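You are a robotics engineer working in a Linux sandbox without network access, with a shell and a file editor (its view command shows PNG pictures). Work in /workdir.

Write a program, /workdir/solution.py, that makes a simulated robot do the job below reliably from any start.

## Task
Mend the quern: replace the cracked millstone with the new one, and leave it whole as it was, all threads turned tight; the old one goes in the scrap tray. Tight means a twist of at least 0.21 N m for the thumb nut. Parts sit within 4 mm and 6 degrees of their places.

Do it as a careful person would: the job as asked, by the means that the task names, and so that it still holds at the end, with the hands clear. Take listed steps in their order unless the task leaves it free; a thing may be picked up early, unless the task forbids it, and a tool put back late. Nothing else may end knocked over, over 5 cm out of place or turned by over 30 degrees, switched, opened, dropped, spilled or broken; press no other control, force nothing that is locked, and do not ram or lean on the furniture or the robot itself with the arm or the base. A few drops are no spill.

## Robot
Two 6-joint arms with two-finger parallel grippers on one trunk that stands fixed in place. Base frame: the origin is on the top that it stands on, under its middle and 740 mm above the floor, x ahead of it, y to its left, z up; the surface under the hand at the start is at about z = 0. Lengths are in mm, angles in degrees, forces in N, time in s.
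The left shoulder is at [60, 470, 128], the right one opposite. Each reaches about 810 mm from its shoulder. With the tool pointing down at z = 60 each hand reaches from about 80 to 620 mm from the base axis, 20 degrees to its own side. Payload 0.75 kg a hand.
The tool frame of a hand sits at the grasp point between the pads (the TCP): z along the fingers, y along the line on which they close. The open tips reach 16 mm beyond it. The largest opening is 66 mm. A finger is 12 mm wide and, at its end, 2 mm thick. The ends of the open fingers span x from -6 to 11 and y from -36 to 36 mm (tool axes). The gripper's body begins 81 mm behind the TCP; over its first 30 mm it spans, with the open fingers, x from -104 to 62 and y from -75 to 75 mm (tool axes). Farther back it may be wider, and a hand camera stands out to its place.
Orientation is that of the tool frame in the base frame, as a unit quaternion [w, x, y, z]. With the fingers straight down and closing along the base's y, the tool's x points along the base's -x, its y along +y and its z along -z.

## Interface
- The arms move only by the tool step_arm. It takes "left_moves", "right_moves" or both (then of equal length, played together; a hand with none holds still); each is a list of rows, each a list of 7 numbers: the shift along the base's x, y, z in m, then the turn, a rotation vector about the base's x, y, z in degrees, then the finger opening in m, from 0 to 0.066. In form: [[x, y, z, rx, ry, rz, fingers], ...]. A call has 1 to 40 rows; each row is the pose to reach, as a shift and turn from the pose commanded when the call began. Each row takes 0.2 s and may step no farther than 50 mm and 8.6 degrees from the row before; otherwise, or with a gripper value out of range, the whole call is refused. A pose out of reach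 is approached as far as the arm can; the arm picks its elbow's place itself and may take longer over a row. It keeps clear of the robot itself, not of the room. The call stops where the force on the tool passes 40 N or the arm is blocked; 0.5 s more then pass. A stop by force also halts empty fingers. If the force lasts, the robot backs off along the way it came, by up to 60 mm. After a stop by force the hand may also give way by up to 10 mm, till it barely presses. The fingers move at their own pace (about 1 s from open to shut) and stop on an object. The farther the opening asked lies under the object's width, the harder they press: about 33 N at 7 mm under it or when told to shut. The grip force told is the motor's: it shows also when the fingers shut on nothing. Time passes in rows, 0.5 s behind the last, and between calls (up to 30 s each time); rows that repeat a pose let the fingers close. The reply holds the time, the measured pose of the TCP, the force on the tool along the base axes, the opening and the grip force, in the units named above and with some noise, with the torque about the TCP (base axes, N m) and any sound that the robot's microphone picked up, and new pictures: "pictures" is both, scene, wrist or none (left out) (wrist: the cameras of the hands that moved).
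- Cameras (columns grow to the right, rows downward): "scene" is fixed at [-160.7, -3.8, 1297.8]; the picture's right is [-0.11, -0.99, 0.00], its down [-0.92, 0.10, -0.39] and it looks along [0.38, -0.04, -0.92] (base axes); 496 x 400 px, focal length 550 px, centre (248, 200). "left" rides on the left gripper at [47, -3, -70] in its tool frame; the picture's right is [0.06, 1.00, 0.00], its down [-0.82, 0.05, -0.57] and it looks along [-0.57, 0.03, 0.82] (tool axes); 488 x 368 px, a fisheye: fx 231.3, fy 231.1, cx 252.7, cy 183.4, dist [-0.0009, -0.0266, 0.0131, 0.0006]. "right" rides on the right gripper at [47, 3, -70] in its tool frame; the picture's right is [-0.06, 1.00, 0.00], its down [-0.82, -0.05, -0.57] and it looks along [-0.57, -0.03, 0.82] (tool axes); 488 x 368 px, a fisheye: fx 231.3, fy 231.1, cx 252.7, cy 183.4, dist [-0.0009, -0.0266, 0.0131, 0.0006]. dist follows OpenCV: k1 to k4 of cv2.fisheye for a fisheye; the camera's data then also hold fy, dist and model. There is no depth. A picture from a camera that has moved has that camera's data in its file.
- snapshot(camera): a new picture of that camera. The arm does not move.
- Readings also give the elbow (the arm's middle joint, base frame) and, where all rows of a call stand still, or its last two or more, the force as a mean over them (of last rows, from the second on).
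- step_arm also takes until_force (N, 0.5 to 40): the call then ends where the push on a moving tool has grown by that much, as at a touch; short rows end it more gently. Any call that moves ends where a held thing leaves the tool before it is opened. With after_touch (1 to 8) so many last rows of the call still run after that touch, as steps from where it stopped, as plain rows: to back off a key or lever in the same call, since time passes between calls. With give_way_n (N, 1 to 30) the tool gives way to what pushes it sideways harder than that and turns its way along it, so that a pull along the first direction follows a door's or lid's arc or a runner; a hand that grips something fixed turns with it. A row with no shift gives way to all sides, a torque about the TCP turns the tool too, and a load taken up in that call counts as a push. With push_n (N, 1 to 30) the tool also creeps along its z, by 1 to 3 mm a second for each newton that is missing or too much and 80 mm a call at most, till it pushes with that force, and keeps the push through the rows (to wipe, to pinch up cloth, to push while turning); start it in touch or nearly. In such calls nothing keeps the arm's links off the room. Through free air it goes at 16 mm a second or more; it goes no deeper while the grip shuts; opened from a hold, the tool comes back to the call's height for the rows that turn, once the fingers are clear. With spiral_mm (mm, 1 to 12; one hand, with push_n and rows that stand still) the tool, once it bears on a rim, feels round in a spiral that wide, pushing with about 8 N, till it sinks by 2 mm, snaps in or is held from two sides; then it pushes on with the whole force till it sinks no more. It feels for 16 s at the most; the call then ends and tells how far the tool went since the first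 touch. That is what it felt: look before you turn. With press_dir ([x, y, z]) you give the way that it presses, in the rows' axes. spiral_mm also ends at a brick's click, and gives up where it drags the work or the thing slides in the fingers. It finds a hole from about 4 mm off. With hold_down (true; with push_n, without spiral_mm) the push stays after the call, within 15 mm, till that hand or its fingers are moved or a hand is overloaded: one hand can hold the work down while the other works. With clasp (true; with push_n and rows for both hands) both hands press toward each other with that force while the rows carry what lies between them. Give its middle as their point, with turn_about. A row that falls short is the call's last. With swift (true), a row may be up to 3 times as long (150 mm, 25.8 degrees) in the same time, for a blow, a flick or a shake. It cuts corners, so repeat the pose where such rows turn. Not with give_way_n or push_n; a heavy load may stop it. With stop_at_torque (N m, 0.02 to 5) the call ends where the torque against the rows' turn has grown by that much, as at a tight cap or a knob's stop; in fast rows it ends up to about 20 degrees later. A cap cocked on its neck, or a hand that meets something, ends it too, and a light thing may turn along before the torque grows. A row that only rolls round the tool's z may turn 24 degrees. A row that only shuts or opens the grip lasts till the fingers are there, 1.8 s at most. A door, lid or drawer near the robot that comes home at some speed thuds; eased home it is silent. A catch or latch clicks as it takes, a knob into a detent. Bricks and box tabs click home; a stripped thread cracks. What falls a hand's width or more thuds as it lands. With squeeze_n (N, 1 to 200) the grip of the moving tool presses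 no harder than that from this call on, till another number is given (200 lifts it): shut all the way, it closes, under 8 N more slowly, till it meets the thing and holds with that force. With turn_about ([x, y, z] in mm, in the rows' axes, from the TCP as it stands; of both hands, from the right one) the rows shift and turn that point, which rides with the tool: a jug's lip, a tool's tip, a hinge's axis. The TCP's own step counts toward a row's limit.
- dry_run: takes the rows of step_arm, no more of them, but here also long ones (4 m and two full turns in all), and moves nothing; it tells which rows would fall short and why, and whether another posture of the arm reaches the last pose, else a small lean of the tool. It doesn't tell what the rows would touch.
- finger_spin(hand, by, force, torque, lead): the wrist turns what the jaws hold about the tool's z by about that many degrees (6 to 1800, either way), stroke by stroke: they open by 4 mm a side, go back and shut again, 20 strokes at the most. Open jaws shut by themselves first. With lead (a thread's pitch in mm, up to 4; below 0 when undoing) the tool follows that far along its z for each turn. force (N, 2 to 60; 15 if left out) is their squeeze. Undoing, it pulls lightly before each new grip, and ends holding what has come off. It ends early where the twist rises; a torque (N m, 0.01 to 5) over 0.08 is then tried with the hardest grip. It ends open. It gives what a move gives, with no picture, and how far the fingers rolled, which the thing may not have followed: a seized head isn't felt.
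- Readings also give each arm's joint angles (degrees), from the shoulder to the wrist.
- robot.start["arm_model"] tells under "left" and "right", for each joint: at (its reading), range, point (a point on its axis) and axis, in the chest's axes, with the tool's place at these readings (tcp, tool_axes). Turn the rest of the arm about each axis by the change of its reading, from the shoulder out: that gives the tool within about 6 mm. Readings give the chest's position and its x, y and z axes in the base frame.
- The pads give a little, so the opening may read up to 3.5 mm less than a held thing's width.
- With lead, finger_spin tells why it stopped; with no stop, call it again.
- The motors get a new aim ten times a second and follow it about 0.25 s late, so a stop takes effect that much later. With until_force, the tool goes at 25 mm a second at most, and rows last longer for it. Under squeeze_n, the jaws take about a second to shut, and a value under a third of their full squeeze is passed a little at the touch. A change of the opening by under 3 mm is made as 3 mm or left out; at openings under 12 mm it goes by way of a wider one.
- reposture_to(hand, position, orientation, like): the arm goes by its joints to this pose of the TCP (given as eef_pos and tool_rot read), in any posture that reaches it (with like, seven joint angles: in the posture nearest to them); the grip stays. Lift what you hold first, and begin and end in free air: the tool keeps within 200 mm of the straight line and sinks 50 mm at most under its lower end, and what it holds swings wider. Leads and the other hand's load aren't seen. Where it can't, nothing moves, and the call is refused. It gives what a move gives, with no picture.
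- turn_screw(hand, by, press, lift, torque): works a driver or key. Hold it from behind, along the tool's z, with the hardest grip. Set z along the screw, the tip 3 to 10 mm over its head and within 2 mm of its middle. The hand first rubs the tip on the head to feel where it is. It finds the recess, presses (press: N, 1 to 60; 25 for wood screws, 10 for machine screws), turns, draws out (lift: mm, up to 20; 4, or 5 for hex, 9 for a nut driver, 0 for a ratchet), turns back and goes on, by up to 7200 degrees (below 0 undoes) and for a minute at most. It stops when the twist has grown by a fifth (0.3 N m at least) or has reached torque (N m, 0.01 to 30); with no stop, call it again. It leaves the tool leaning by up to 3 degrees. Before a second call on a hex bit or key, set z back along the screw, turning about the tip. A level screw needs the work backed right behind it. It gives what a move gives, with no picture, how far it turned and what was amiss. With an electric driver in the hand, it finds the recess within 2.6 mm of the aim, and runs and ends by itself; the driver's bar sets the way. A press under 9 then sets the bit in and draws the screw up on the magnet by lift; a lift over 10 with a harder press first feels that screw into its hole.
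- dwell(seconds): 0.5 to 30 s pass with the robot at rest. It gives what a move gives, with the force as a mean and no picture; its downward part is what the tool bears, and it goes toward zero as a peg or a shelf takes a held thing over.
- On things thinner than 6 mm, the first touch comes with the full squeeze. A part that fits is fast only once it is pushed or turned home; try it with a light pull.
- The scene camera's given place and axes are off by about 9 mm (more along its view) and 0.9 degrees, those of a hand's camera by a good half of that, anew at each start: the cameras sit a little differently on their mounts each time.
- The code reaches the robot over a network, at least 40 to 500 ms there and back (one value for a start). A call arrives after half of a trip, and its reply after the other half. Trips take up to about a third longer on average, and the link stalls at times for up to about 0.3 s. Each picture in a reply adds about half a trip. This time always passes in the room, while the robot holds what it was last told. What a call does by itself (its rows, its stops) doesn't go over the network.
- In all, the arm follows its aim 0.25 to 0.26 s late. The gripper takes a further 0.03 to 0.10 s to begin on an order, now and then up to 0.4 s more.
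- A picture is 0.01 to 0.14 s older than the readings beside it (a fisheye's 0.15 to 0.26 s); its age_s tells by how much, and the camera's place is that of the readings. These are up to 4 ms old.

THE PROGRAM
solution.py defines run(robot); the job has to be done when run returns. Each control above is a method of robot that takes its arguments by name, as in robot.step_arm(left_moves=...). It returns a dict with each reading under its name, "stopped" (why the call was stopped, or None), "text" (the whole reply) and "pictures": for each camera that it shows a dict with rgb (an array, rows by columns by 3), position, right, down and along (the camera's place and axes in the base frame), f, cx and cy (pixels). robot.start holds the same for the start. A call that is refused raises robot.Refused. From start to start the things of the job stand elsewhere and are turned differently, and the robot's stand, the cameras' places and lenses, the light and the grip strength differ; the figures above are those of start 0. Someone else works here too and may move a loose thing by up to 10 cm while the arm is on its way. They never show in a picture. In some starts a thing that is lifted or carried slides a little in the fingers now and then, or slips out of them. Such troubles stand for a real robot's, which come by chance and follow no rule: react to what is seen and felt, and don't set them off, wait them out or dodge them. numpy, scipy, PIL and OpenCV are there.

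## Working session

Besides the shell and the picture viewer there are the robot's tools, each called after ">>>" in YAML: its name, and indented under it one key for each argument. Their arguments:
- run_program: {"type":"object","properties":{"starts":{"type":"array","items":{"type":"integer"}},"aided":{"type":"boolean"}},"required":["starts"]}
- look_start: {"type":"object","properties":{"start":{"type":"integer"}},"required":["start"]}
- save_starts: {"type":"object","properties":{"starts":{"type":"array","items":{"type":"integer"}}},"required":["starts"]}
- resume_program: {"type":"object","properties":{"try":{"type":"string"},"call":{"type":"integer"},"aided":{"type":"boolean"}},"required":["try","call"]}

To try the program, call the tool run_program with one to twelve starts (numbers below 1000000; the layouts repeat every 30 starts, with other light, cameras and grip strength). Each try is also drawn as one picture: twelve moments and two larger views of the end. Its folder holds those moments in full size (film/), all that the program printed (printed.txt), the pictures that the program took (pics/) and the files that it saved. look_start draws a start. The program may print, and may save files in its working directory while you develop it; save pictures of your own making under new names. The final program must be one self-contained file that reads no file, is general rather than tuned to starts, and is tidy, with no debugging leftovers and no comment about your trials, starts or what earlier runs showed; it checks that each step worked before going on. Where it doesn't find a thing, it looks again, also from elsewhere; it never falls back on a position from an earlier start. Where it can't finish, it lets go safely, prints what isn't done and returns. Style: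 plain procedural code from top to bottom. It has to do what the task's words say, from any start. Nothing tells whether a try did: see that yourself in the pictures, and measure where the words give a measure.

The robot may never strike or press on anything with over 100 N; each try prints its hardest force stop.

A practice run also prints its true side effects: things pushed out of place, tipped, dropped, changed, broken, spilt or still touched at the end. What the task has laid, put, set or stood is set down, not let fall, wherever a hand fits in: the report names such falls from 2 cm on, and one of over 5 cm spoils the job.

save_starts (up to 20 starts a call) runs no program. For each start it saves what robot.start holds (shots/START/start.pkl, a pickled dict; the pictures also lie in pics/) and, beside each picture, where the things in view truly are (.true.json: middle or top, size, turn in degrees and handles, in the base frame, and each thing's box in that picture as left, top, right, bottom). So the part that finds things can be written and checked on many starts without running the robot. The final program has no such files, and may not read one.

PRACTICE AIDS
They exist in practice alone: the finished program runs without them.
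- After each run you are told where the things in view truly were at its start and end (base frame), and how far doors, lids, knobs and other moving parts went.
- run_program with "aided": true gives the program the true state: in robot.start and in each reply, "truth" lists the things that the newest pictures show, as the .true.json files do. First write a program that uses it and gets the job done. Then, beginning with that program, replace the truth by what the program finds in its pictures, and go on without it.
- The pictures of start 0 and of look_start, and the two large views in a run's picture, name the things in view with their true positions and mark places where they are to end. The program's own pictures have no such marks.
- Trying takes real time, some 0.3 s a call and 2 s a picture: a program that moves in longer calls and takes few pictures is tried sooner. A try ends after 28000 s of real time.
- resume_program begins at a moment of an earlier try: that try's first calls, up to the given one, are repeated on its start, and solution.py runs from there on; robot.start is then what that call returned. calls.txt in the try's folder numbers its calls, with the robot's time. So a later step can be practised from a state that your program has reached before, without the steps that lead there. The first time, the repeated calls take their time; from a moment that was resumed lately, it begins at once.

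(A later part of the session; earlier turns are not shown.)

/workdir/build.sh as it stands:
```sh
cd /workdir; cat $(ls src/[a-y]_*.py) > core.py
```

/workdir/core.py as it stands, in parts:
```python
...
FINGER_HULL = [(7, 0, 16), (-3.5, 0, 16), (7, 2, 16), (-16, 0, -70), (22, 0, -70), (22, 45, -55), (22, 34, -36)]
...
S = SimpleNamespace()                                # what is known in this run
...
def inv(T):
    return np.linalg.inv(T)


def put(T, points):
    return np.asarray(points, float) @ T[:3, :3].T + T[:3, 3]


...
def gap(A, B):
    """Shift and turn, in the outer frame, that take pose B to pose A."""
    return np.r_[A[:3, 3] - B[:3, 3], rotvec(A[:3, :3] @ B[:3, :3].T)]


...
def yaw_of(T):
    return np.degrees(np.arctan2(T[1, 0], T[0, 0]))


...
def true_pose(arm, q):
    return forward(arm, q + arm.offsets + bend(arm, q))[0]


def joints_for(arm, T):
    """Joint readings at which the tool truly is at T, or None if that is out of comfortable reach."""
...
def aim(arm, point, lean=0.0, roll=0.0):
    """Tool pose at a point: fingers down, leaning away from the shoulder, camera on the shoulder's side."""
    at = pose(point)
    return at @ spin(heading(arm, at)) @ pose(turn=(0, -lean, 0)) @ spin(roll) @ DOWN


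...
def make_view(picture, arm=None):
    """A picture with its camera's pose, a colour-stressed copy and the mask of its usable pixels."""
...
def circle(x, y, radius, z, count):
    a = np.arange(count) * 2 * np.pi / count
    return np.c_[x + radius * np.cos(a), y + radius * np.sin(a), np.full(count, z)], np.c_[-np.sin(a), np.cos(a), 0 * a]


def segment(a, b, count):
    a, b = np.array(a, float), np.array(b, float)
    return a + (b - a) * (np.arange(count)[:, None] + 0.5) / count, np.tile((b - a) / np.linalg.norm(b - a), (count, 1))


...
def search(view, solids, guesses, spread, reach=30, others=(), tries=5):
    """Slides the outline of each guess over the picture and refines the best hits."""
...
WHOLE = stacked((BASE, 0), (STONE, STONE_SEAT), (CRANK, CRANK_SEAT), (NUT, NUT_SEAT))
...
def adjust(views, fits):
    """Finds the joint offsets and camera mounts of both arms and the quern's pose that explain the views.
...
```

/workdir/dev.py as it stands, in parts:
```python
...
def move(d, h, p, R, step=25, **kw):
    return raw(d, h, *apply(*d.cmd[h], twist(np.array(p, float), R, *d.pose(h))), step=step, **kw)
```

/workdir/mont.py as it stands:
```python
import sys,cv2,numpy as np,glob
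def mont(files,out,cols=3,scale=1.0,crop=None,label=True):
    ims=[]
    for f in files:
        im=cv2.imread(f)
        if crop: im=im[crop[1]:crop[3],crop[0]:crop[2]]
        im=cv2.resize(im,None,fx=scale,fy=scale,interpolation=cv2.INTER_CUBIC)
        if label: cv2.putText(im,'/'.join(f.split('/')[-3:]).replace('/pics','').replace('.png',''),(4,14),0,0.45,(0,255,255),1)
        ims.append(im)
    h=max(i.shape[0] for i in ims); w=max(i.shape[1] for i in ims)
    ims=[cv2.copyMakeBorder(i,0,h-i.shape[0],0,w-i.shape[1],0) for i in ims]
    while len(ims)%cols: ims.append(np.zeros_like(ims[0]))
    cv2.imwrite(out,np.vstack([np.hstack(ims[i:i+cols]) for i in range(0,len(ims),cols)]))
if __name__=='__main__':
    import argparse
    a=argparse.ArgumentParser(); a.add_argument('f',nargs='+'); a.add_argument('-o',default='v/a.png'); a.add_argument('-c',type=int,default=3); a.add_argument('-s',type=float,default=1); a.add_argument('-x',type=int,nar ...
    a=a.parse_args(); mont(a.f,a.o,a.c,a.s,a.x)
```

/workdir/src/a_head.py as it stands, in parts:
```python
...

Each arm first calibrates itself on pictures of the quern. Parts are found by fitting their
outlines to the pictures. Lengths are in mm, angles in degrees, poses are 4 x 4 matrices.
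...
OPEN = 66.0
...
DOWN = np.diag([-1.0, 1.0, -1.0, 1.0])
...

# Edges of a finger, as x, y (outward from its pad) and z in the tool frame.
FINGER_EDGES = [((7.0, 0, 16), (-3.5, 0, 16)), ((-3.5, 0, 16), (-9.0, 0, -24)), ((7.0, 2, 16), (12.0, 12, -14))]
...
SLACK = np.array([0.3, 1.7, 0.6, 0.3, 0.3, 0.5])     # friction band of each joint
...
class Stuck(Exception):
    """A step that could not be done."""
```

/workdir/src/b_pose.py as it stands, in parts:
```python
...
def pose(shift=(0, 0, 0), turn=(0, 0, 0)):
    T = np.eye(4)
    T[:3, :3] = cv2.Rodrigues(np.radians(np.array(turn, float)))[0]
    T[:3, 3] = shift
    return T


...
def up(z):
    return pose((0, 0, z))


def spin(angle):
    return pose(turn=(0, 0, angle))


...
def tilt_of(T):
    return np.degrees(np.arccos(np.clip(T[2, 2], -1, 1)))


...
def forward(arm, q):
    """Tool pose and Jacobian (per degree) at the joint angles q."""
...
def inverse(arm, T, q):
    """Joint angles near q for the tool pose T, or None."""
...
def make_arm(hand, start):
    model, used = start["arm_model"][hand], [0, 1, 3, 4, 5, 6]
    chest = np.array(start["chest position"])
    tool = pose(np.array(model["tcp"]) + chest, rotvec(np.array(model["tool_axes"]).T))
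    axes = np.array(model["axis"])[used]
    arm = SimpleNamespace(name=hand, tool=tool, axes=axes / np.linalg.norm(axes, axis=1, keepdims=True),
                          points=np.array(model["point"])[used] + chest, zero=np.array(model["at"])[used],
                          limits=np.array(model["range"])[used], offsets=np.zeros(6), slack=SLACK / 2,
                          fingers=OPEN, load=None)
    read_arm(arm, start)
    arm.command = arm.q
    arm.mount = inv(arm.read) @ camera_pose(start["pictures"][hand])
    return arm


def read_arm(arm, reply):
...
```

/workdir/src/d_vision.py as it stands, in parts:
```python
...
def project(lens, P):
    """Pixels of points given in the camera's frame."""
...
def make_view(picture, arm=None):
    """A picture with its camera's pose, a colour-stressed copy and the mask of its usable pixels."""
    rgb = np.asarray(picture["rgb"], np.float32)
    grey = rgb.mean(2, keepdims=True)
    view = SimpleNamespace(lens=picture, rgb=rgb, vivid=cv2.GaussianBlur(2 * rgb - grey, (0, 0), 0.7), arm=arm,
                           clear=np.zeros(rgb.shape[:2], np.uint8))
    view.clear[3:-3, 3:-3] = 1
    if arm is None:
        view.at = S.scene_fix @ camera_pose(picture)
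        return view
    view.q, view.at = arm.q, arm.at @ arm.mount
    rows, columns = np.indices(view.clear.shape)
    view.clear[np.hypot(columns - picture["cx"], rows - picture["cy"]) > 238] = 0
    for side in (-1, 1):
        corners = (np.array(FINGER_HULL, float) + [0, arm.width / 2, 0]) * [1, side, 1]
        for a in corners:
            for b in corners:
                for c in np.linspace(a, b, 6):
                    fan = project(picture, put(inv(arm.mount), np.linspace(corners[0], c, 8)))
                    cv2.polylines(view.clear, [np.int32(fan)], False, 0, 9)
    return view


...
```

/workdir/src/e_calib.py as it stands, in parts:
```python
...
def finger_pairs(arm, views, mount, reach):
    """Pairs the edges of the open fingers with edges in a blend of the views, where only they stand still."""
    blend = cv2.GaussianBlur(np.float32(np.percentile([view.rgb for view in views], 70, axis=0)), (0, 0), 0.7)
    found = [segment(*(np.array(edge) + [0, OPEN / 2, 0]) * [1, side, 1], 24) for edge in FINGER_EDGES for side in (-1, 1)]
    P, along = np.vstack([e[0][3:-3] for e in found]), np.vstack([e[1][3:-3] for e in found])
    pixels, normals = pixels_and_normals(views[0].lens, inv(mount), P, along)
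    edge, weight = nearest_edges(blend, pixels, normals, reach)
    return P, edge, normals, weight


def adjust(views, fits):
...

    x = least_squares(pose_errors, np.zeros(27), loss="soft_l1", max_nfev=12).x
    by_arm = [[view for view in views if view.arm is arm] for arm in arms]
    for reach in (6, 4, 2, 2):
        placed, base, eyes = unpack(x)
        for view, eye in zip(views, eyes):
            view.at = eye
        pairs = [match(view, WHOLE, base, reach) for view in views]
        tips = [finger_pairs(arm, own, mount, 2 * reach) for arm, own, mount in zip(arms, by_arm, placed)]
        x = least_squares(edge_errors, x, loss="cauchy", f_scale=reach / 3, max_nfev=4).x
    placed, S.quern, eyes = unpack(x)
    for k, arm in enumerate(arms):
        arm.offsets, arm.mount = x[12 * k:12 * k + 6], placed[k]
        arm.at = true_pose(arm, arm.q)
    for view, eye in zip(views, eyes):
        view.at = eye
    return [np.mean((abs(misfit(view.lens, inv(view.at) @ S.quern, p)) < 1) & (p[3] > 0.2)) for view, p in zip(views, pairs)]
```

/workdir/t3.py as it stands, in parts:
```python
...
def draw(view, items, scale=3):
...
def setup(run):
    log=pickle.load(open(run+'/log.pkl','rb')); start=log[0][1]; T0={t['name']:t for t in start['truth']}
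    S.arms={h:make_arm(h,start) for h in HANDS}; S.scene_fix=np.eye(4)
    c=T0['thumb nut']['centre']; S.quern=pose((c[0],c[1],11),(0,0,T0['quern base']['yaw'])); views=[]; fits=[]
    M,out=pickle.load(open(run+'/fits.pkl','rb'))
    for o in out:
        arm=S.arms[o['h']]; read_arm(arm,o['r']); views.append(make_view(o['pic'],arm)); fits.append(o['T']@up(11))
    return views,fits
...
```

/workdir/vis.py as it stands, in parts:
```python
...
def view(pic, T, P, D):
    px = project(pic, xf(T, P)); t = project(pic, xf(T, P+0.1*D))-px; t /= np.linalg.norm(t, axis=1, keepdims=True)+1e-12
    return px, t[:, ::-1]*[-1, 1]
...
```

```bash
cd /workdir; export OMP_NUM_THREADS=1; python3 - <<'E'
import re
s=open('src/d_vision.py').read()
a=s.index("    for side in (-1, 1):\n        corners = (np.array(FINGER_HULL")
b=s.index("    return view\n\n\ndef usable")
s=s[:a]+'''    for side in (-1, 1):
        P = put(inv(arm.mount), (np.array(FINGER_HULL, float) + [0, arm.width / 2, 0]) * [1, side, 1])
        ring = P[cv2.convexHull(np.float32(P[:, :2] / P[:, 2:]), returnPoints=False).ravel()]
        border = np.int32(project(picture, np.linspace(ring, np.roll(ring, -1, 0), 12, axis=1).reshape(-1, 3)))
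        cv2.fillPoly(view.clear, [border], 0)
        cv2.polylines(view.clear, [border], True, 0, 7)
'''+s[b:]
open('src/d_vision.py','w').write(s)
E
sh build.sh; cat > t4.py <<'E'
from t3 import *
import core
orig=core.finger_pairs
def nof(*a):
    P,e,n,w=orig(*a); return P,e,n,w*0
core.finger_pairs=nof
subs={'all':range(24),'A':[0,2,3,7,8,12,13,16,18,20],'B':[0,2,7,12,13,16,18],'C':[1,4,6,9,11,15,21,22,23]}
for run in ('runs/009_start0','runs/009_start3'):
  for k,sub in subs.items():
    views,fits=setup(run); idx=[i for i in range(48) if i%24 in sub]
    good=adjust([views[i] for i in idx],[fits[i] for i in idx])
    print(run[-6:],k,S.quern[:2,3],'%.1f'%yaw_of(S.quern),*[f"{a.mount[:3,3]} {a.offsets}" for a in S.arms.values()])
    for a in S.arms.values():
        T=aim(a,(*S.quern[:2,3],143)); 
        if k=='all': a0=globals().setdefault('Q',{}); a0[run,a.name]=joints_for(a,T)
        print('        ',gap(true_pose(a,Q[run,a.name]),T))
E
python3 t4.py
```

```text
start0 all [307.82  -3.89] -47.3 [ 41.9    1.22 -62.42] [-0.79  0.34 -0.67  1.11  2.21  2.28] [ 44.1    2.31 -69.07] [ 1.27  0.66 -0.68 -2.61 -0.21 -7.13]
         [-0.02  0.03 -0.04  0.01  0.    0.  ]
         [-0.   -0.   -0.01 -0.    0.   -0.  ]
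start0 A [308.61  -4.21] -47.3 [ 41.78   1.11 -62.75] [-0.85  0.49 -0.84  1.11  2.21  2.2 ] [ 43.86   2.19 -69.12] [ 1.17  0.69 -0.7  -2.61 -0.23 -7.21]
         [-0.05  0.09 -0.6  -0.01 -0.   -0.09]
         [ 0.06  0.06 -0.13  0.02 -0.01  0.07]
start0 B [307.77  -4.61] -47.3 [ 41.85   1.18 -62.64] [-0.76  0.48 -0.85  1.13  2.25  2.24] [ 43.84   2.07 -68.55] [ 1.27  0.46 -0.46 -2.65 -0.26 -7.24]
         [-0.04  0.16 -0.42 -0.    0.02 -0.03]
         [-0.08  0.12  0.69  0.01 -0.06  0.13]
start0 C [307.42  -3.71] -47.3 [ 42.09   1.23 -62.5 ] [-0.79  0.32 -0.66  1.14  2.28  2.29] [ 44.31   2.9  -69.39] [ 1.3   0.7  -0.68 -2.58 -0.18 -7.87]
         [0.12 0.02 0.11 0.05 0.05 0.03]
         [ 0.06 -0.08 -0.34 -0.04  0.05  0.72]
start3 all [297.12  42.08] -96.7 [ 42.91   2.17 -66.85] [ 1.65  0.73 -1.26 -3.17 -0.04 -2.34] [ 49.5    4.92 -71.6 ] [-0.28  0.71 -0.64 -0.66  2.9  -0.23]
         [ 0.   -0.01 -0.   -0.   -0.   -0.  ]
         [-0.01 -0.03 -0.05 -0.01  0.01 -0.  ]
start3 A [297.95  42.01] -96.7 [ 43.1    1.89 -66.85] [ 1.56  0.82 -1.36 -3.16 -0.04 -2.28] [ 49.3    4.82 -72.64] [-0.36  1.03 -1.02 -0.7   3.07 -0.34]
         [-0.02  0.04 -0.28 -0.01  0.01  0.07]
         [ 0.02 -0.1  -1.32 -0.13  0.02  0.11]
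start3 B [297.61  41.94] -96.5 [ 43.01   1.99 -66.85] [ 1.54  0.79 -1.34 -3.04 -0.05 -2.17] [ 49.28   4.82 -72.66] [-0.29  1.05 -1.06 -0.78  3.14 -0.41]
         [ 0.09  0.08 -0.12 -0.08  0.1   0.24]
         [-0.08  0.01 -1.24 -0.21 -0.03  0.2 ]
start3 C [297.    42.43] -96.8 [ 42.98   2.43 -66.62] [ 1.68  0.62 -1.16 -3.24 -0.07 -2.44] [ 49.45   5.35 -71.82] [-0.3   0.69 -0.58 -0.58  2.82 -0.2 ]
         [-0.08 -0.06  0.37  0.01 -0.07 -0.15]
         [ 0.04 -0.22 -0.14  0.05  0.06 -0.05]
```

```bash
cd /workdir; export OMP_NUM_THREADS=1; cat > t5.py <<'E'
from t3 import *
import core
orig=core.finger_pairs
def nof(*a):
    P,e,n,w=orig(*a); return P,e,n,w*0
core.finger_pairs=nof
rows=[]; keep=[]
for run in ('runs/009_start0','runs/009_start3'):
    views,fits=setup(run); adjust(views,fits)
    for a in S.arms.values():
        own=[v for v in views if v.arm is a]
        blend=np.float32(np.percentile([v.rgb for v in own],75,axis=0))
        keep.append((blend,own[0].lens,a.mount))
        v=make_view(dict(own[0].lens,rgb=blend),a); v.clear[:]=1
        p=orig(a,own,a.mount,3)
        im=draw(v,[(project(v.lens,put(inv(a.mount),p[0])),(0,255,0))],8); r=[]
        for side in (-1,1):
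            c=(project(v.lens,put(inv(a.mount),[0,side*36,12]))*8).astype(int)
            r.append(im[c[1]-220:c[1]+220,c[0]-240:c[0]+240])
        rows.append(np.hstack(r))
pickle.dump(keep,open('v/blend.pkl','wb'))
cv2.imwrite('v/a.png',np.vstack([np.hstack(rows[:2]),np.hstack(rows[2:])]))
E
python3 t5.py
```

```text
(no output)
```

View /workdir/v/a.png

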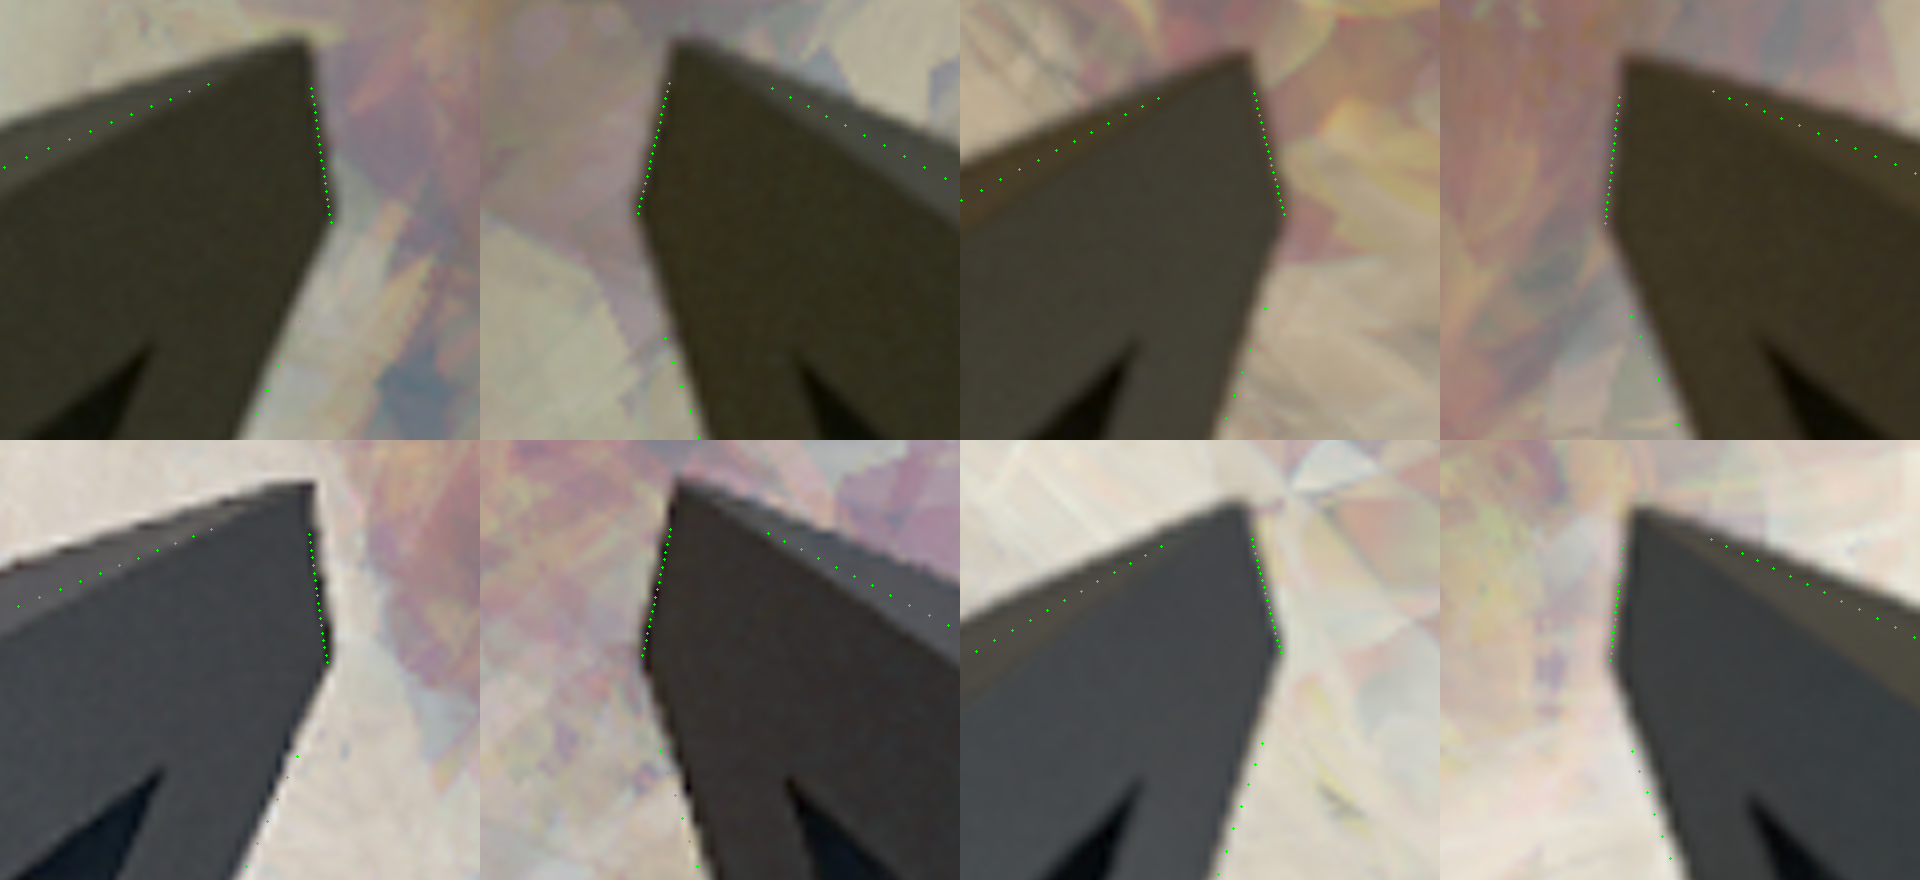

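```bash
cd /workdir; export OMP_NUM_THREADS=1; python3 - <<'E'
s=open('src/a_head.py').read()
a=s.index("# Edges of a finger"); b=s.index("SLACK =")
s=s[:a]+'''# A finger, as x, y (outward from its pad) and z in the tool frame: its end and the corners of its hull.
FINGER_END = [(8, 0, 16), (-2, 0, 16)]
FINGER_HULL = [(9, 0, 16), (-2.5, 0, 16), (9, 2, 16), (-16, 0, -70), (22, 0, -70), (22, 45, -55), (22, 34, -36)]

'''+s[b:]
open('src/a_head.py','w').write(s)
s=open('src/e_calib.py').read()
a=s.index("    found = [segment(*(np"); b=s.index("    pixels, normals = pix")
s=s[:a]+'''    found = [segment(*(np.array(FINGER_END) + [0, OPEN / 2, 0]) * [1, side, 1], 30) for side in (-1, 1)]
    P, along = np.vstack([e[0][3:-3] for e in found]), np.vstack([e[1][3:-3] for e in found])
'''+s[b:]
s=s.replace("Pairs the edges of the open fingers","Pairs the ends of the open fingers").replace("mount, 2 * reach)","mount, reach + 1)")
open('src/e_calib.py','w').write(s)
s=open('src/b_pose.py').read()
s=s.replace("    arm.command = arm.q\n","    arm.command = arm.q\n")
open('src/b_pose.py','w').write(s)
E
cat > src/c_motion.py <<'E'
# ---------------------------------------------------------------- motion

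def call(control, **arguments):
    reply = getattr(S.robot, control)(**arguments)
    for arm in S.arms.values():
        read_arm(arm, reply)
    return reply


def send(arm, goals, start=None, **options):
    """Plays joint goals, one a row, and takes up each joint's friction ahead of its move."""
    last = arm.q if start is None else start
    origin, offset, rows = forward(arm, arm.command)[0], arm.command - last - arm.slack, []
    for q in goals:
        arm.slack = np.clip(arm.slack + 8 * (q - last), 0, SLACK)
        arm.command, last = q + offset + arm.slack, q
        change = gap(forward(arm, arm.command)[0], origin)
        rows.append([*map(float, change / [1000, 1000, 1000, 1, 1, 1]), arm.fingers / 1000])
    reply = call("step_arm", **{arm.name + "_moves": rows}, pictures="none", **options)
    if reply["stopped"] or "out of reach" in reply["text"]:
        arm.command = arm.q + offset + arm.slack
    arm.slack = np.clip(arm.slack + last - arm.q, 0, SLACK)
    return reply


def path(arm, start, end, pace):
    """Joint goals that take the tool along a straight line, easing in at the end."""
    a, b = true_pose(arm, start)[:3, 3], true_pose(arm, end)[:3, 3]
    count = int(max(np.linalg.norm(b - a) / pace, abs(end - start)[:5].sum() / 7, 1) + abs(end - start)[5] / 7.5) + 1
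    goals = []
    for f in np.r_[np.arange(1, count), count - 0.3, count] / count:
        q = start + f * (end - start)
        T = forward(arm, q)[0]
        straight = inverse(arm, pose(a + f * (b - a) - true_pose(arm, q)[:3, 3]) @ T, q)
        goals.append(q if straight is None or abs(straight - q).max() > 25 else straight)
    return goals


def glide(arm, T, pace=25.0, **options):
    """Moves the tool straight to T. Returns the last reply."""
    end, start = joints_for(arm, T), arm.q
    if end is None:
        raise Stuck(f"the {arm.name} arm does not reach {np.round(T[:3, 3])}")
    goals = path(arm, start, end, pace)
    for k in range(0, len(goals), 20):
        reply = send(arm, goals[k:k + 20], start, **options)
        start = goals[k:k + 20][-1]
        if reply["stopped"]:
            break
    return reply


def settle(arm, T, across=0.6, along=1.0, tries=8):
    """Creeps to T, sparing the sticky shoulder and elbow where it can. Tells whether it got there."""
    weight = 1 / np.array([across, across, along, 0.7, 0.7, 0.7])
    for left in range(tries, -1, -1):
        error = gap(T, arm.at) * weight
        if max(np.hypot(*error[:2]), abs(error[2]), np.hypot(*error[3:5]), abs(error[5])) < 1:
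            return True
        if left:
            J, options = forward(arm, arm.q)[1] * weight[:, None], []
            for moving in ([1, 1, 1, 1, 1, 1], [1, 0, 1, 1, 1, 1], [1, 1, 0, 1, 1, 1], [1, 0, 0, 1, 1, 1]):
                change = np.linalg.lstsq(J * moving, error, rcond=None)[0]
                options.append((np.sum((error - J @ change) ** 2) + 0.3 * (moving[1] + moving[2]), change))
            change = min(options, key=lambda option: option[0])[1]
            count = 2 + int(np.linalg.norm(gap(T, arm.at)) / 5)
            send(arm, [arm.q + change * k / count for k in range(1, count + 1)])
    return False


def grip(arm, opening):
    """Opens or shuts the fingers where the hand stands. Returns their width."""
    arm.fingers = opening
    send(arm, [arm.q] * 2)
    return arm.width


def photo(arm=None):
    """A new view from a hand's camera, or from the scene camera."""
    call("dwell", seconds=0.5)
    camera = arm.name if arm else "scene"
    return make_view(S.robot.snapshot(camera=camera)["pictures"][camera], arm)


def reach_for(arm, point, roll=0.0, least=0.0):
    """The tool pose at a point that leans no more than the arm needs, or None."""
    for lean in np.arange(least, 46, 3):
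        T = aim(arm, point, lean, roll)
        if joints_for(arm, T) is not None and joints_for(arm, up(6) @ T) is not None:
            return T
    return None


def withdraw(arm):
    """Takes a hand up and out to its side, clear of the work and of the scene camera's view."""
    side = np.sign(arm.points[0][1])
    glide(arm, reach_for(arm, (*arm.at[:2, 3], max(arm.at[2, 3], 215)), arm.q[5] if abs(arm.q[5]) < 165 else 0))
    glide(arm, aim(arm, (300, 420 * side, 250)), 35)


E
cat > hx.py <<'E'
"""dev harness: logging proxy, checkpoints, truth comparison"""
import sys, pickle, time, copy, os
sys.path.insert(0, '/workdir')
import numpy as np
import core
from core import *
np.set_printoptions(precision=1, suppress=True, linewidth=200)
class Proxy:
    def __init__(s, robot):
        s.r = robot; s.start = robot.start; s.Refused = robot.Refused; s.n = 0; s.log = []; s.T = {}; s.f = open('log.txt', 'w'); s.last = robot.start; s.t0 = time.time(); s.cpu = time.process_time()
        s.note(robot.start)
    def note(s, r):
        for t in r.get('truth') or []: s.T[t['name']] = t
    def __getattr__(s, name):
        def f(**kw):
            r = getattr(s.r, name)(**kw); s.n += 1; s.note(r)
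            if 'time' in r: s.last = r
            s.log.append((s.n, name, kw, dict(r)))
            h = 'left' if 'left_moves' in kw or kw.get('hand') == 'left' else 'right' if 'right_moves' in kw or kw.get('hand') == 'right' else None
            line = f"{s.n} {name} t={r.get('time')} " + ' '.join(f'{k}={v}' for k, v in kw.items() if not k.endswith('_moves') and k not in ('pictures', 'position', 'orientation'))
            if h:
                a = copy.copy(S.arms[h]); read_arm(a, r)
                line += f" {h[0]} rows={len(kw.get(h+'_moves', []))} at={a.at[:3,3]} tilt={gap(a.at, spin(yaw_of(a.at)+180)@DOWN)[3:5]} j7={a.q[5]:.1f} F={r[h+'_wrist_force']} T={r[h+'_torque']} w={r[h+'_grip_width']}/{r[h+'_grip_force']}"
            if r.get('stopped'): line += ' STOPPED ' + r['stopped']
            for l in r['text'].split('\n'):
                k = l.split(':')[0]
                if not (k.startswith(('time', 'chest', 'left_', 'right_', 'taken', 'stopped')) or 'joints allow' in k): line += ' # ' + l
            print(line, file=s.f, flush=True)
            return r
        return f
def log(*a):
    print('   ', *a, file=S.robot.f, flush=True)
def say(*a):
    print(*a); log(*a)
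def tr(*names):
    for n in names:
        t = S.robot.T.get(n)
        if t: log('truth', n, t['centre'], 'yaw', t['yaw'], 'tilt', t['tilt'])
def save(name):
    d = {k: v for k, v in S.__dict__.items() if k != 'robot'}
    pickle.dump((S.robot.n, d), open(f'ck_{name}.pkl', 'wb')); say('CHECKPOINT', name, S.robot.n)
def load(robot, path):
    n, d = pickle.load(open('/workdir/runs/' + path, 'rb')); S.__dict__.update(d); S.robot = Proxy(robot); S.robot.n = n
def finish():
    pickle.dump((S.robot.start, S.robot.log), open('log.pkl', 'wb'))
    say('calls', S.robot.n, 'real', round(time.time() - S.robot.t0), 'cpu', round(time.process_time() - S.robot.cpu))
def show(T): return f"{T[:3,3]} yaw {yaw_of(T):.1f} tilt {tilt_of(T):.1f}"
def draw(view, items, scale=3):
    im = cv2.resize(view.rgb[:, :, ::-1].copy(), None, fx=scale, fy=scale, interpolation=cv2.INTER_CUBIC).clip(0,255)
    im = (255*(im/255.)**0.7).astype(np.uint8)
    m=cv2.resize(view.clear,None,fx=scale,fy=scale,interpolation=cv2.INTER_NEAREST)
    cv2.drawContours(im,cv2.findContours(m,cv2.RETR_LIST,cv2.CHAIN_APPROX_NONE)[0],-1,(255,0,255),1)
    for px, col in items:
        for x, y in px:
            if abs(x) < 2000 and abs(y) < 2000: cv2.circle(im, (int(round((x+.5)*scale-.5)), int(round((y+.5)*scale-.5))), 1, col, -1)
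    return im
E
sh build.sh
cat > t6.py <<'E'
from hx import *
import json
S.scene_fix=np.eye(4)
acc={}
for k in range(20):
    st=pickle.load(open(f'shots/{k}/start.pkl','rb')); T={t['name']:t for t in json.load(open(f'shots/{k}/pics/000_scene.true.json'))['things']}
    v=make_view(st['pictures']['scene']); line=[]
    if 'thumb nut' not in T: continue
    c=T['thumb nut']['centre']; Q=pose((c[0],c[1],11),(0,0,T['quern base']['yaw']))
    t=time.time(); F,good,n=search(v,WHOLE,[Q],[30,30,0.1,0.1,0.1,10],reach=16); 
    fix=Q@inv(F); fix=pose(Q[:3,3]-F[:3,3]); v.at=fix@v.at
    def col(P):
        px=np.round(project(v.lens,put(inv(v.at),P))).astype(int).clip(0,[495,399]); c=np.median(v.rgb[px[:,1],px[:,0]],0)+1; return np.array([np.log(c[0]/c[1]),np.log(c[2]/c[1]),np.log(c[1]/100)])
    d={'red':col(put(Q,circle(-63,0,8,118,8)[0])),'nut':col(put(Q,circle(0,0,9,126,8)[0])),'old':col(put(Q,circle(0,0,36,77,24)[0])),'board':col(put(Q,circle(0,0,128,0,40)[0]))}
    if 'millstone' in T: m=T['millstone']['centre']; d['new']=col(circle(m[0],m[1],33,34,24)[0])
    if 'scrap tray' in T: m=T['scrap tray']['centre']; d['tray']=col(circle(m[0],m[1],40,15,24)[0])
    d['table']=col(circle(80,0,60,0,24)[0])
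    np.set_printoptions(precision=2)
    print(k,'%.2f'%good,(Q-F)[:2,3].round(0),*[f'{a}{b}' for a,b in d.items()])
E
python3 t6.py
```

```text
0 0.79 [-10.  18.] red[ 1.46 -1.47 -1.35] nut[ 0.33 -1.97 -0.39] old[ 0.25 -0.86 -0.24] board[-0.21  0.1  -0.45] new[-0.03 -0.05  0.19] tray[ 0.01 -0.14  0.44] table[ 0.08 -0.22  0.3 ]
1 0.75 [-4.  2.] red[ 1.37 -0.71 -0.98] nut[ 0.3  -1.54 -0.09] old[ 0.17 -0.65  0.07] board[-0.26  0.16 -0.22] new[-0.05  0.    0.41] tray[-0.01 -0.07  0.81] table[ 0.07 -0.15  0.47]
2 0.76 [6. 6.] red[ 1.46 -1.07 -1.19] nut[ 0.34 -1.68 -0.22] old[ 0.37 -0.61 -0.16] board[-0.16  0.12 -0.39] new[ 0.02 -0.02 -0.15] tray[ 0.05 -0.1   0.59] table[ 0.13 -0.18  0.41]
3 0.65 [-21.  -3.] red[ 1.43 -0.51 -0.89] nut[ 0.31 -1.63 -0.23] old[ 0.14 -0.47  0.24] board[-0.24  0.14 -0.05] new[-0.06  0.04  0.46] tray[-0.03 -0.03  0.87] table[ 0.06 -0.1   0.66]
4 0.71 [-6. -3.] red[ 0.03  0.   -1.66] nut[ 0.37 -2.14 -0.59] old[ 0.2  -0.63 -0.15] board[-0.32  0.24 -0.49] new[-0.05  0.05  0.31] tray[-0.02 -0.01  0.59] table[ 0.06 -0.1   0.31]
5 0.67 [-4. -8.] red[-0.02 -0.14 -1.31] nut[ 0.23 -1.4  -0.19] old[ 0.1  -0.54 -0.03] board[-0.23  0.11 -0.29] new[-0.1   0.03  0.31] tray[-0.06 -0.06  0.57] table[ 0.01 -0.11  0.42]
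6 0.69 [6. 2.] red[ 1.48 -0.93 -1.11] nut[ 0.33 -1.89 -0.41] old[ 0.21 -0.61  0.  ] board[-0.3   0.17 -0.29] new[-0.07  0.03  0.29] tray[-0.02 -0.06  0.71] table[ 0.06 -0.07  0.33]
7 0.77 [ 6. -6.] red[ 1.37 -0.74 -0.82] nut[ 0.36 -1.68  0.1 ] old[ 0.27 -0.67  0.11] board[-0.13  0.08 -0.08] new[ 0.04 -0.05  0.5 ] tray[ 0.07 -0.11  0.83] table[ 0.14 -0.19  0.52]
8 0.84 [ 5. 14.] red[ 1.44 -0.79 -0.98] nut[ 0.34 -1.7  -0.16] old[ 0.22 -0.6   0.08] board[-0.14  0.18 -0.03] new[0.   0.05 0.52] tray[ 0.04 -0.04  0.74] table[ 0.1  -0.1   0.65]
9 0.75 [3. 5.] red[ 1.45 -1.06 -1.06] nut[ 0.35 -1.6  -0.14] old[ 0.21 -0.64  0.11] board[-0.15  0.1  -0.13] new[ 0.   -0.02  0.4 ] tray[ 0.04 -0.1   0.73] table[ 0.13 -0.18  0.55]
10 0.73 [-1. -2.] red[ 1.41 -0.61 -1.11] nut[ 0.32 -1.6  -0.24] old[ 0.3  -0.56 -0.07] board[-0.2   0.14 -0.34] new[-0.03 -0.    0.26] tray[ 0.01 -0.08  0.62] table[ 0.08 -0.16  0.41]
11 0.81 [-20.   8.] red[ 1.51 -0.95 -1.26] nut[ 0.35 -1.86 -0.22] old[ 0.22 -0.77 -0.12] board[-0.27  0.12 -0.39] new[-0.01 -0.04  0.25] tray[ 0.06 -0.11  0.51] table[ 0.11 -0.18  0.4 ]
12 0.72 [8. 4.] red[ 1.49 -1.14 -1.33] nut[ 0.34 -2.59 -0.41] old[ 0.25 -0.93 -0.24] board[-0.26  0.15 -0.55] new[ 0.   -0.02  0.1 ] tray[ 0.05 -0.11  0.44] table[ 0.12 -0.18  0.31]
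13 0.82 [ 6. -3.] red[ 1.35 -0.95 -0.92] nut[ 0.35 -2.25 -0.27] old[ 0.19 -0.67  0.06] board[-0.16  0.08 -0.1 ] new[ 0.   -0.05  0.43] tray[ 0.03 -0.11  0.74] table[ 0.11 -0.2   0.49]
14 0.66 [ 9. -9.] red[ 1.44 -0.54 -1.17] nut[ 0.29 -1.5  -0.24] old[ 0.28 -0.66 -0.2 ] board[-0.19  0.17 -0.31] new[-0.02  0.01  0.35] tray[ 0.02 -0.07  0.64] table[ 0.09 -0.14  0.44]
15 0.75 [ 3. -9.] red[ 1.56 -1.68 -1.54] nut[ 0.33 -2.06 -0.47] old[ 0.27 -0.87 -0.36] board[-0.31  0.12 -0.77] new[-0.02 -0.04  0.02] tray[ 0.03 -0.12  0.36] table[ 0.1  -0.25  0.01]
16 0.69 [ 6. 21.] red[ 1.54 -1.29 -1.17] nut[ 0.41 -2.08 -0.39] old[ 0.25 -0.7   0.  ] board[-0.1   0.05 -0.38] new[ 0.04 -0.03  0.39] tray[ 0.08 -0.11  0.64] table[ 0.14 -0.2   0.51]
17 0.75 [19.  4.] red[ 1.57 -1.05 -1.26] nut[ 0.33 -1.47 -0.54] old[ 0.22 -0.67  0.02] board[-0.22  0.15 -0.31] new[-0.01 -0.01  0.16] tray[ 0.02 -0.07  0.63] table[ 0.1  -0.16  0.38]
18 0.64 [10.  5.] red[ 1.45 -0.66 -0.93] nut[ 0.33 -1.34 -0.08] old[ 0.21 -0.48  0.25] board[-0.17  0.13 -0.01] new[-0.    0.01  0.53] tray[ 0.04 -0.06  0.83] table[ 0.1  -0.13  0.69]
19 0.72 [-8.  1.] red[ 1.45 -1.15 -1.26] nut[ 0.33 -1.8  -0.24] old[ 0.27 -0.79 -0.17] board[-0.19  0.1  -0.51] new[ 0.   -0.03  0.06] tray[ 0.05 -0.12  0.48] table[ 0.13 -0.22  0.17]
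```

```bash
cd /workdir; export OMP_NUM_THREADS=1; python3 - <<'E'
import json,numpy as np
for k in range(20):
    T={}
    for c in ('scene','left','right'):
        T.update({t['name']:t for t in json.load(open(f'shots/{k}/pics/000_{c}.true.json'))['things']})
    n=np.array(T['thumb nut']['centre'][:2]); m=np.array(T['millstone']['centre'][:2]) if 'millstone' in T else n*np.nan; t=np.array(T['scrap tray']['centre'][:2]); b=T['quern board']
    print(k,'quern',n,T['quern base']['yaw'],'dL %.0f dR %.0f'%(np.linalg.norm(n-[60,470]),np.linalg.norm(n-[60,-470])),'stone',m,T.get('millstone',{}).get('yaw'),T.get('millstone',{}).get('tilt'),'d %.0f sh %.0f'%(np.linalg.norm(n-m),np.linalg.norm(m-[60,470])),'tray',t,'d %.0f'%np.linalg.norm(n-t),'board',b['centre'][:2],b['yaw'],'leaf',T['quern leaflet']['centre'][:2],T['quern leaflet']['yaw'])
E
python3 mont.py runs/009_start3/pics/0{01,13,14,21,22,37,38,45}_*t.png -c 4 -s 1 -o v/a.png 2>&1 | tail -1; ls runs/009_start3/pics | head -8
```

```text
0 quern [311.  -5.] -48.0 dL 537 dR 528 stone [303. 202.] 93.0 0 d 207 sh 362 tray [ 244. -213.] d 219 board [308.0, -18.0] -88.0 leaf [645.0, -22.0] -77.0
1 quern [317.  51.] -73.0 dL 492 dR 581 stone [151. 163.] 151.0 0 d 200 sh 320 tray [ 209. -151.] d 229 board [293.0, 36.0] -94.0 leaf [655.0, 30.0] -87.0
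2 quern [309.  62.] -107.0 dL 478 dR 587 stone [319. 292.] -125.0 0 d 230 sh 314 tray [ 251. -140.] d 210 board [335.0, 47.0] -94.0 leaf [631.0, -14.0] -90.0
3 quern [301.  43.] -96.0 dL 490 dR 567 stone [317. 202.] 141.0 0 d 160 sh 371 tray [ 250. -147.] d 197 board [334.0, 41.0] -94.0 leaf [651.0, -42.0] -92.0
4 quern [359.  49.] -85.0 dL 516 dR 599 stone [164. 147.] -139.0 13 d 218 sh 339 tray [ 265. -178.] d 246 board [331.0, 16.0] -89.0 leaf [654.0, 7.0] -86.0
5 quern [353. -44.] -75.0 dL 592 dR 517 stone [177. 177.] 9.0 0 d 283 sh 315 tray [ 268. -263.] d 235 board [330.0, -67.0] -88.0 leaf [666.0, 65.0] -91.0
6 quern [245.  52.] -102.0 dL 457 dR 554 stone [187. 289.] -146.0 0 d 244 sh 221 tray [ 226. -149.] d 202 board [272.0, 51.0] -83.0 leaf [615.0, -10.0] -90.0
7 quern [313.  59.] -93.0 dL 483 dR 586 stone [158. 163.] -91.0 0 d 187 sh 322 tray [ 205. -114.] d 204 board [293.0, 71.0] -96.0 leaf [625.0, -18.0] -79.0
8 quern [357.  46.] -86.0 dL 518 dR 595 stone [195. 199.] -71.0 0 d 223 sh 303 tray [ 270. -141.] d 206 board [334.0, 54.0] -88.0 leaf [648.0, 20.0] -95.0
9 quern [323.  29.] -82.0 dL 513 dR 564 stone [184. 237.] 41.0 0 d 250 sh 264 tray [ 254. -211.] d 250 board [316.0, -16.0] -88.0 leaf [665.0, 66.0] -89.0
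10 quern [295.  80.] -107.0 dL 455 dR 598 stone [275. 271.] 146.0 0 d 192 sh 293 tray [ 263. -139.] d 221 board [294.0, 64.0] -79.0 leaf [636.0, 36.0] -84.0
11 quern [287. -22.] -83.0 dL 542 dR 502 stone [203. 223.] 103.0 0 d 259 sh 285 tray [ 258. -212.] d 192 board [329.0, -19.0] -90.0 leaf [656.0, -34.0] -97.0
12 quern [286. -16.] -72.0 dL 536 dR 507 stone [228. 187.] -53.0 0 d 211 sh 329 tray [ 267. -230.] d 215 board [330.0, -34.0] -88.0 leaf [636.0, -16.0] -93.0
13 quern [252.  81.] -83.0 dL 434 dR 583 stone [185. 324.] 13.0 0 d 252 sh 192 tray [ 222. -131.] d 214 board [297.0, 61.0] -91.0 leaf [600.0, 62.0] -93.0
14 quern [333.  90.] -75.0 dL 468 dR 623 stone [117. 173.] 174.0 10 d 231 sh 302 tray [ 272. -154.] d 252 board [314.0, 47.0] -82.0 leaf [654.0, 0.0] -90.0
15 quern [301.   3.] -102.0 dL 526 dR 531 stone [127. 166.] 159.0 12 d 238 sh 311 tray [ 234. -200.] d 214 board [298.0, -5.0] -88.0 leaf [656.0, -33.0] -92.0
16 quern [294.  65.] -78.0 dL 468 dR 584 stone [254. 285.] -81.0 0 d 224 sh 268 tray [ 269. -150.] d 216 board [328.0, 46.0] -87.0 leaf [624.0, -31.0] -92.0
17 quern [339.  12.] -108.0 dL 536 dR 557 stone [147. 252.] 46.0 0 d 307 sh 235 tray [ 251. -199.] d 229 board [310.0, -2.0] -87.0 leaf [659.0, -31.0] -95.0
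18 quern [300.  80.] -103.0 dL 458 dR 600 stone [213. 339.] -118.0 9 d 273 sh 201 tray [ 276. -146.] d 227 board [330.0, 52.0] -85.0 leaf [651.0, 42.0] -88.0
19 quern [337. -28.] -71.0 dL 570 dR 522 stone [290. 180.] -75.0 0 d 213 sh 370 tray [ 265. -263.] d 246 board [314.0, -63.0] -84.0 leaf [630.0, 67.0] -94.0

000_left.json
000_left.png
000_right.json
000_right.png
000_scene.json
000_scene.png
002_left.json
002_left.png
```

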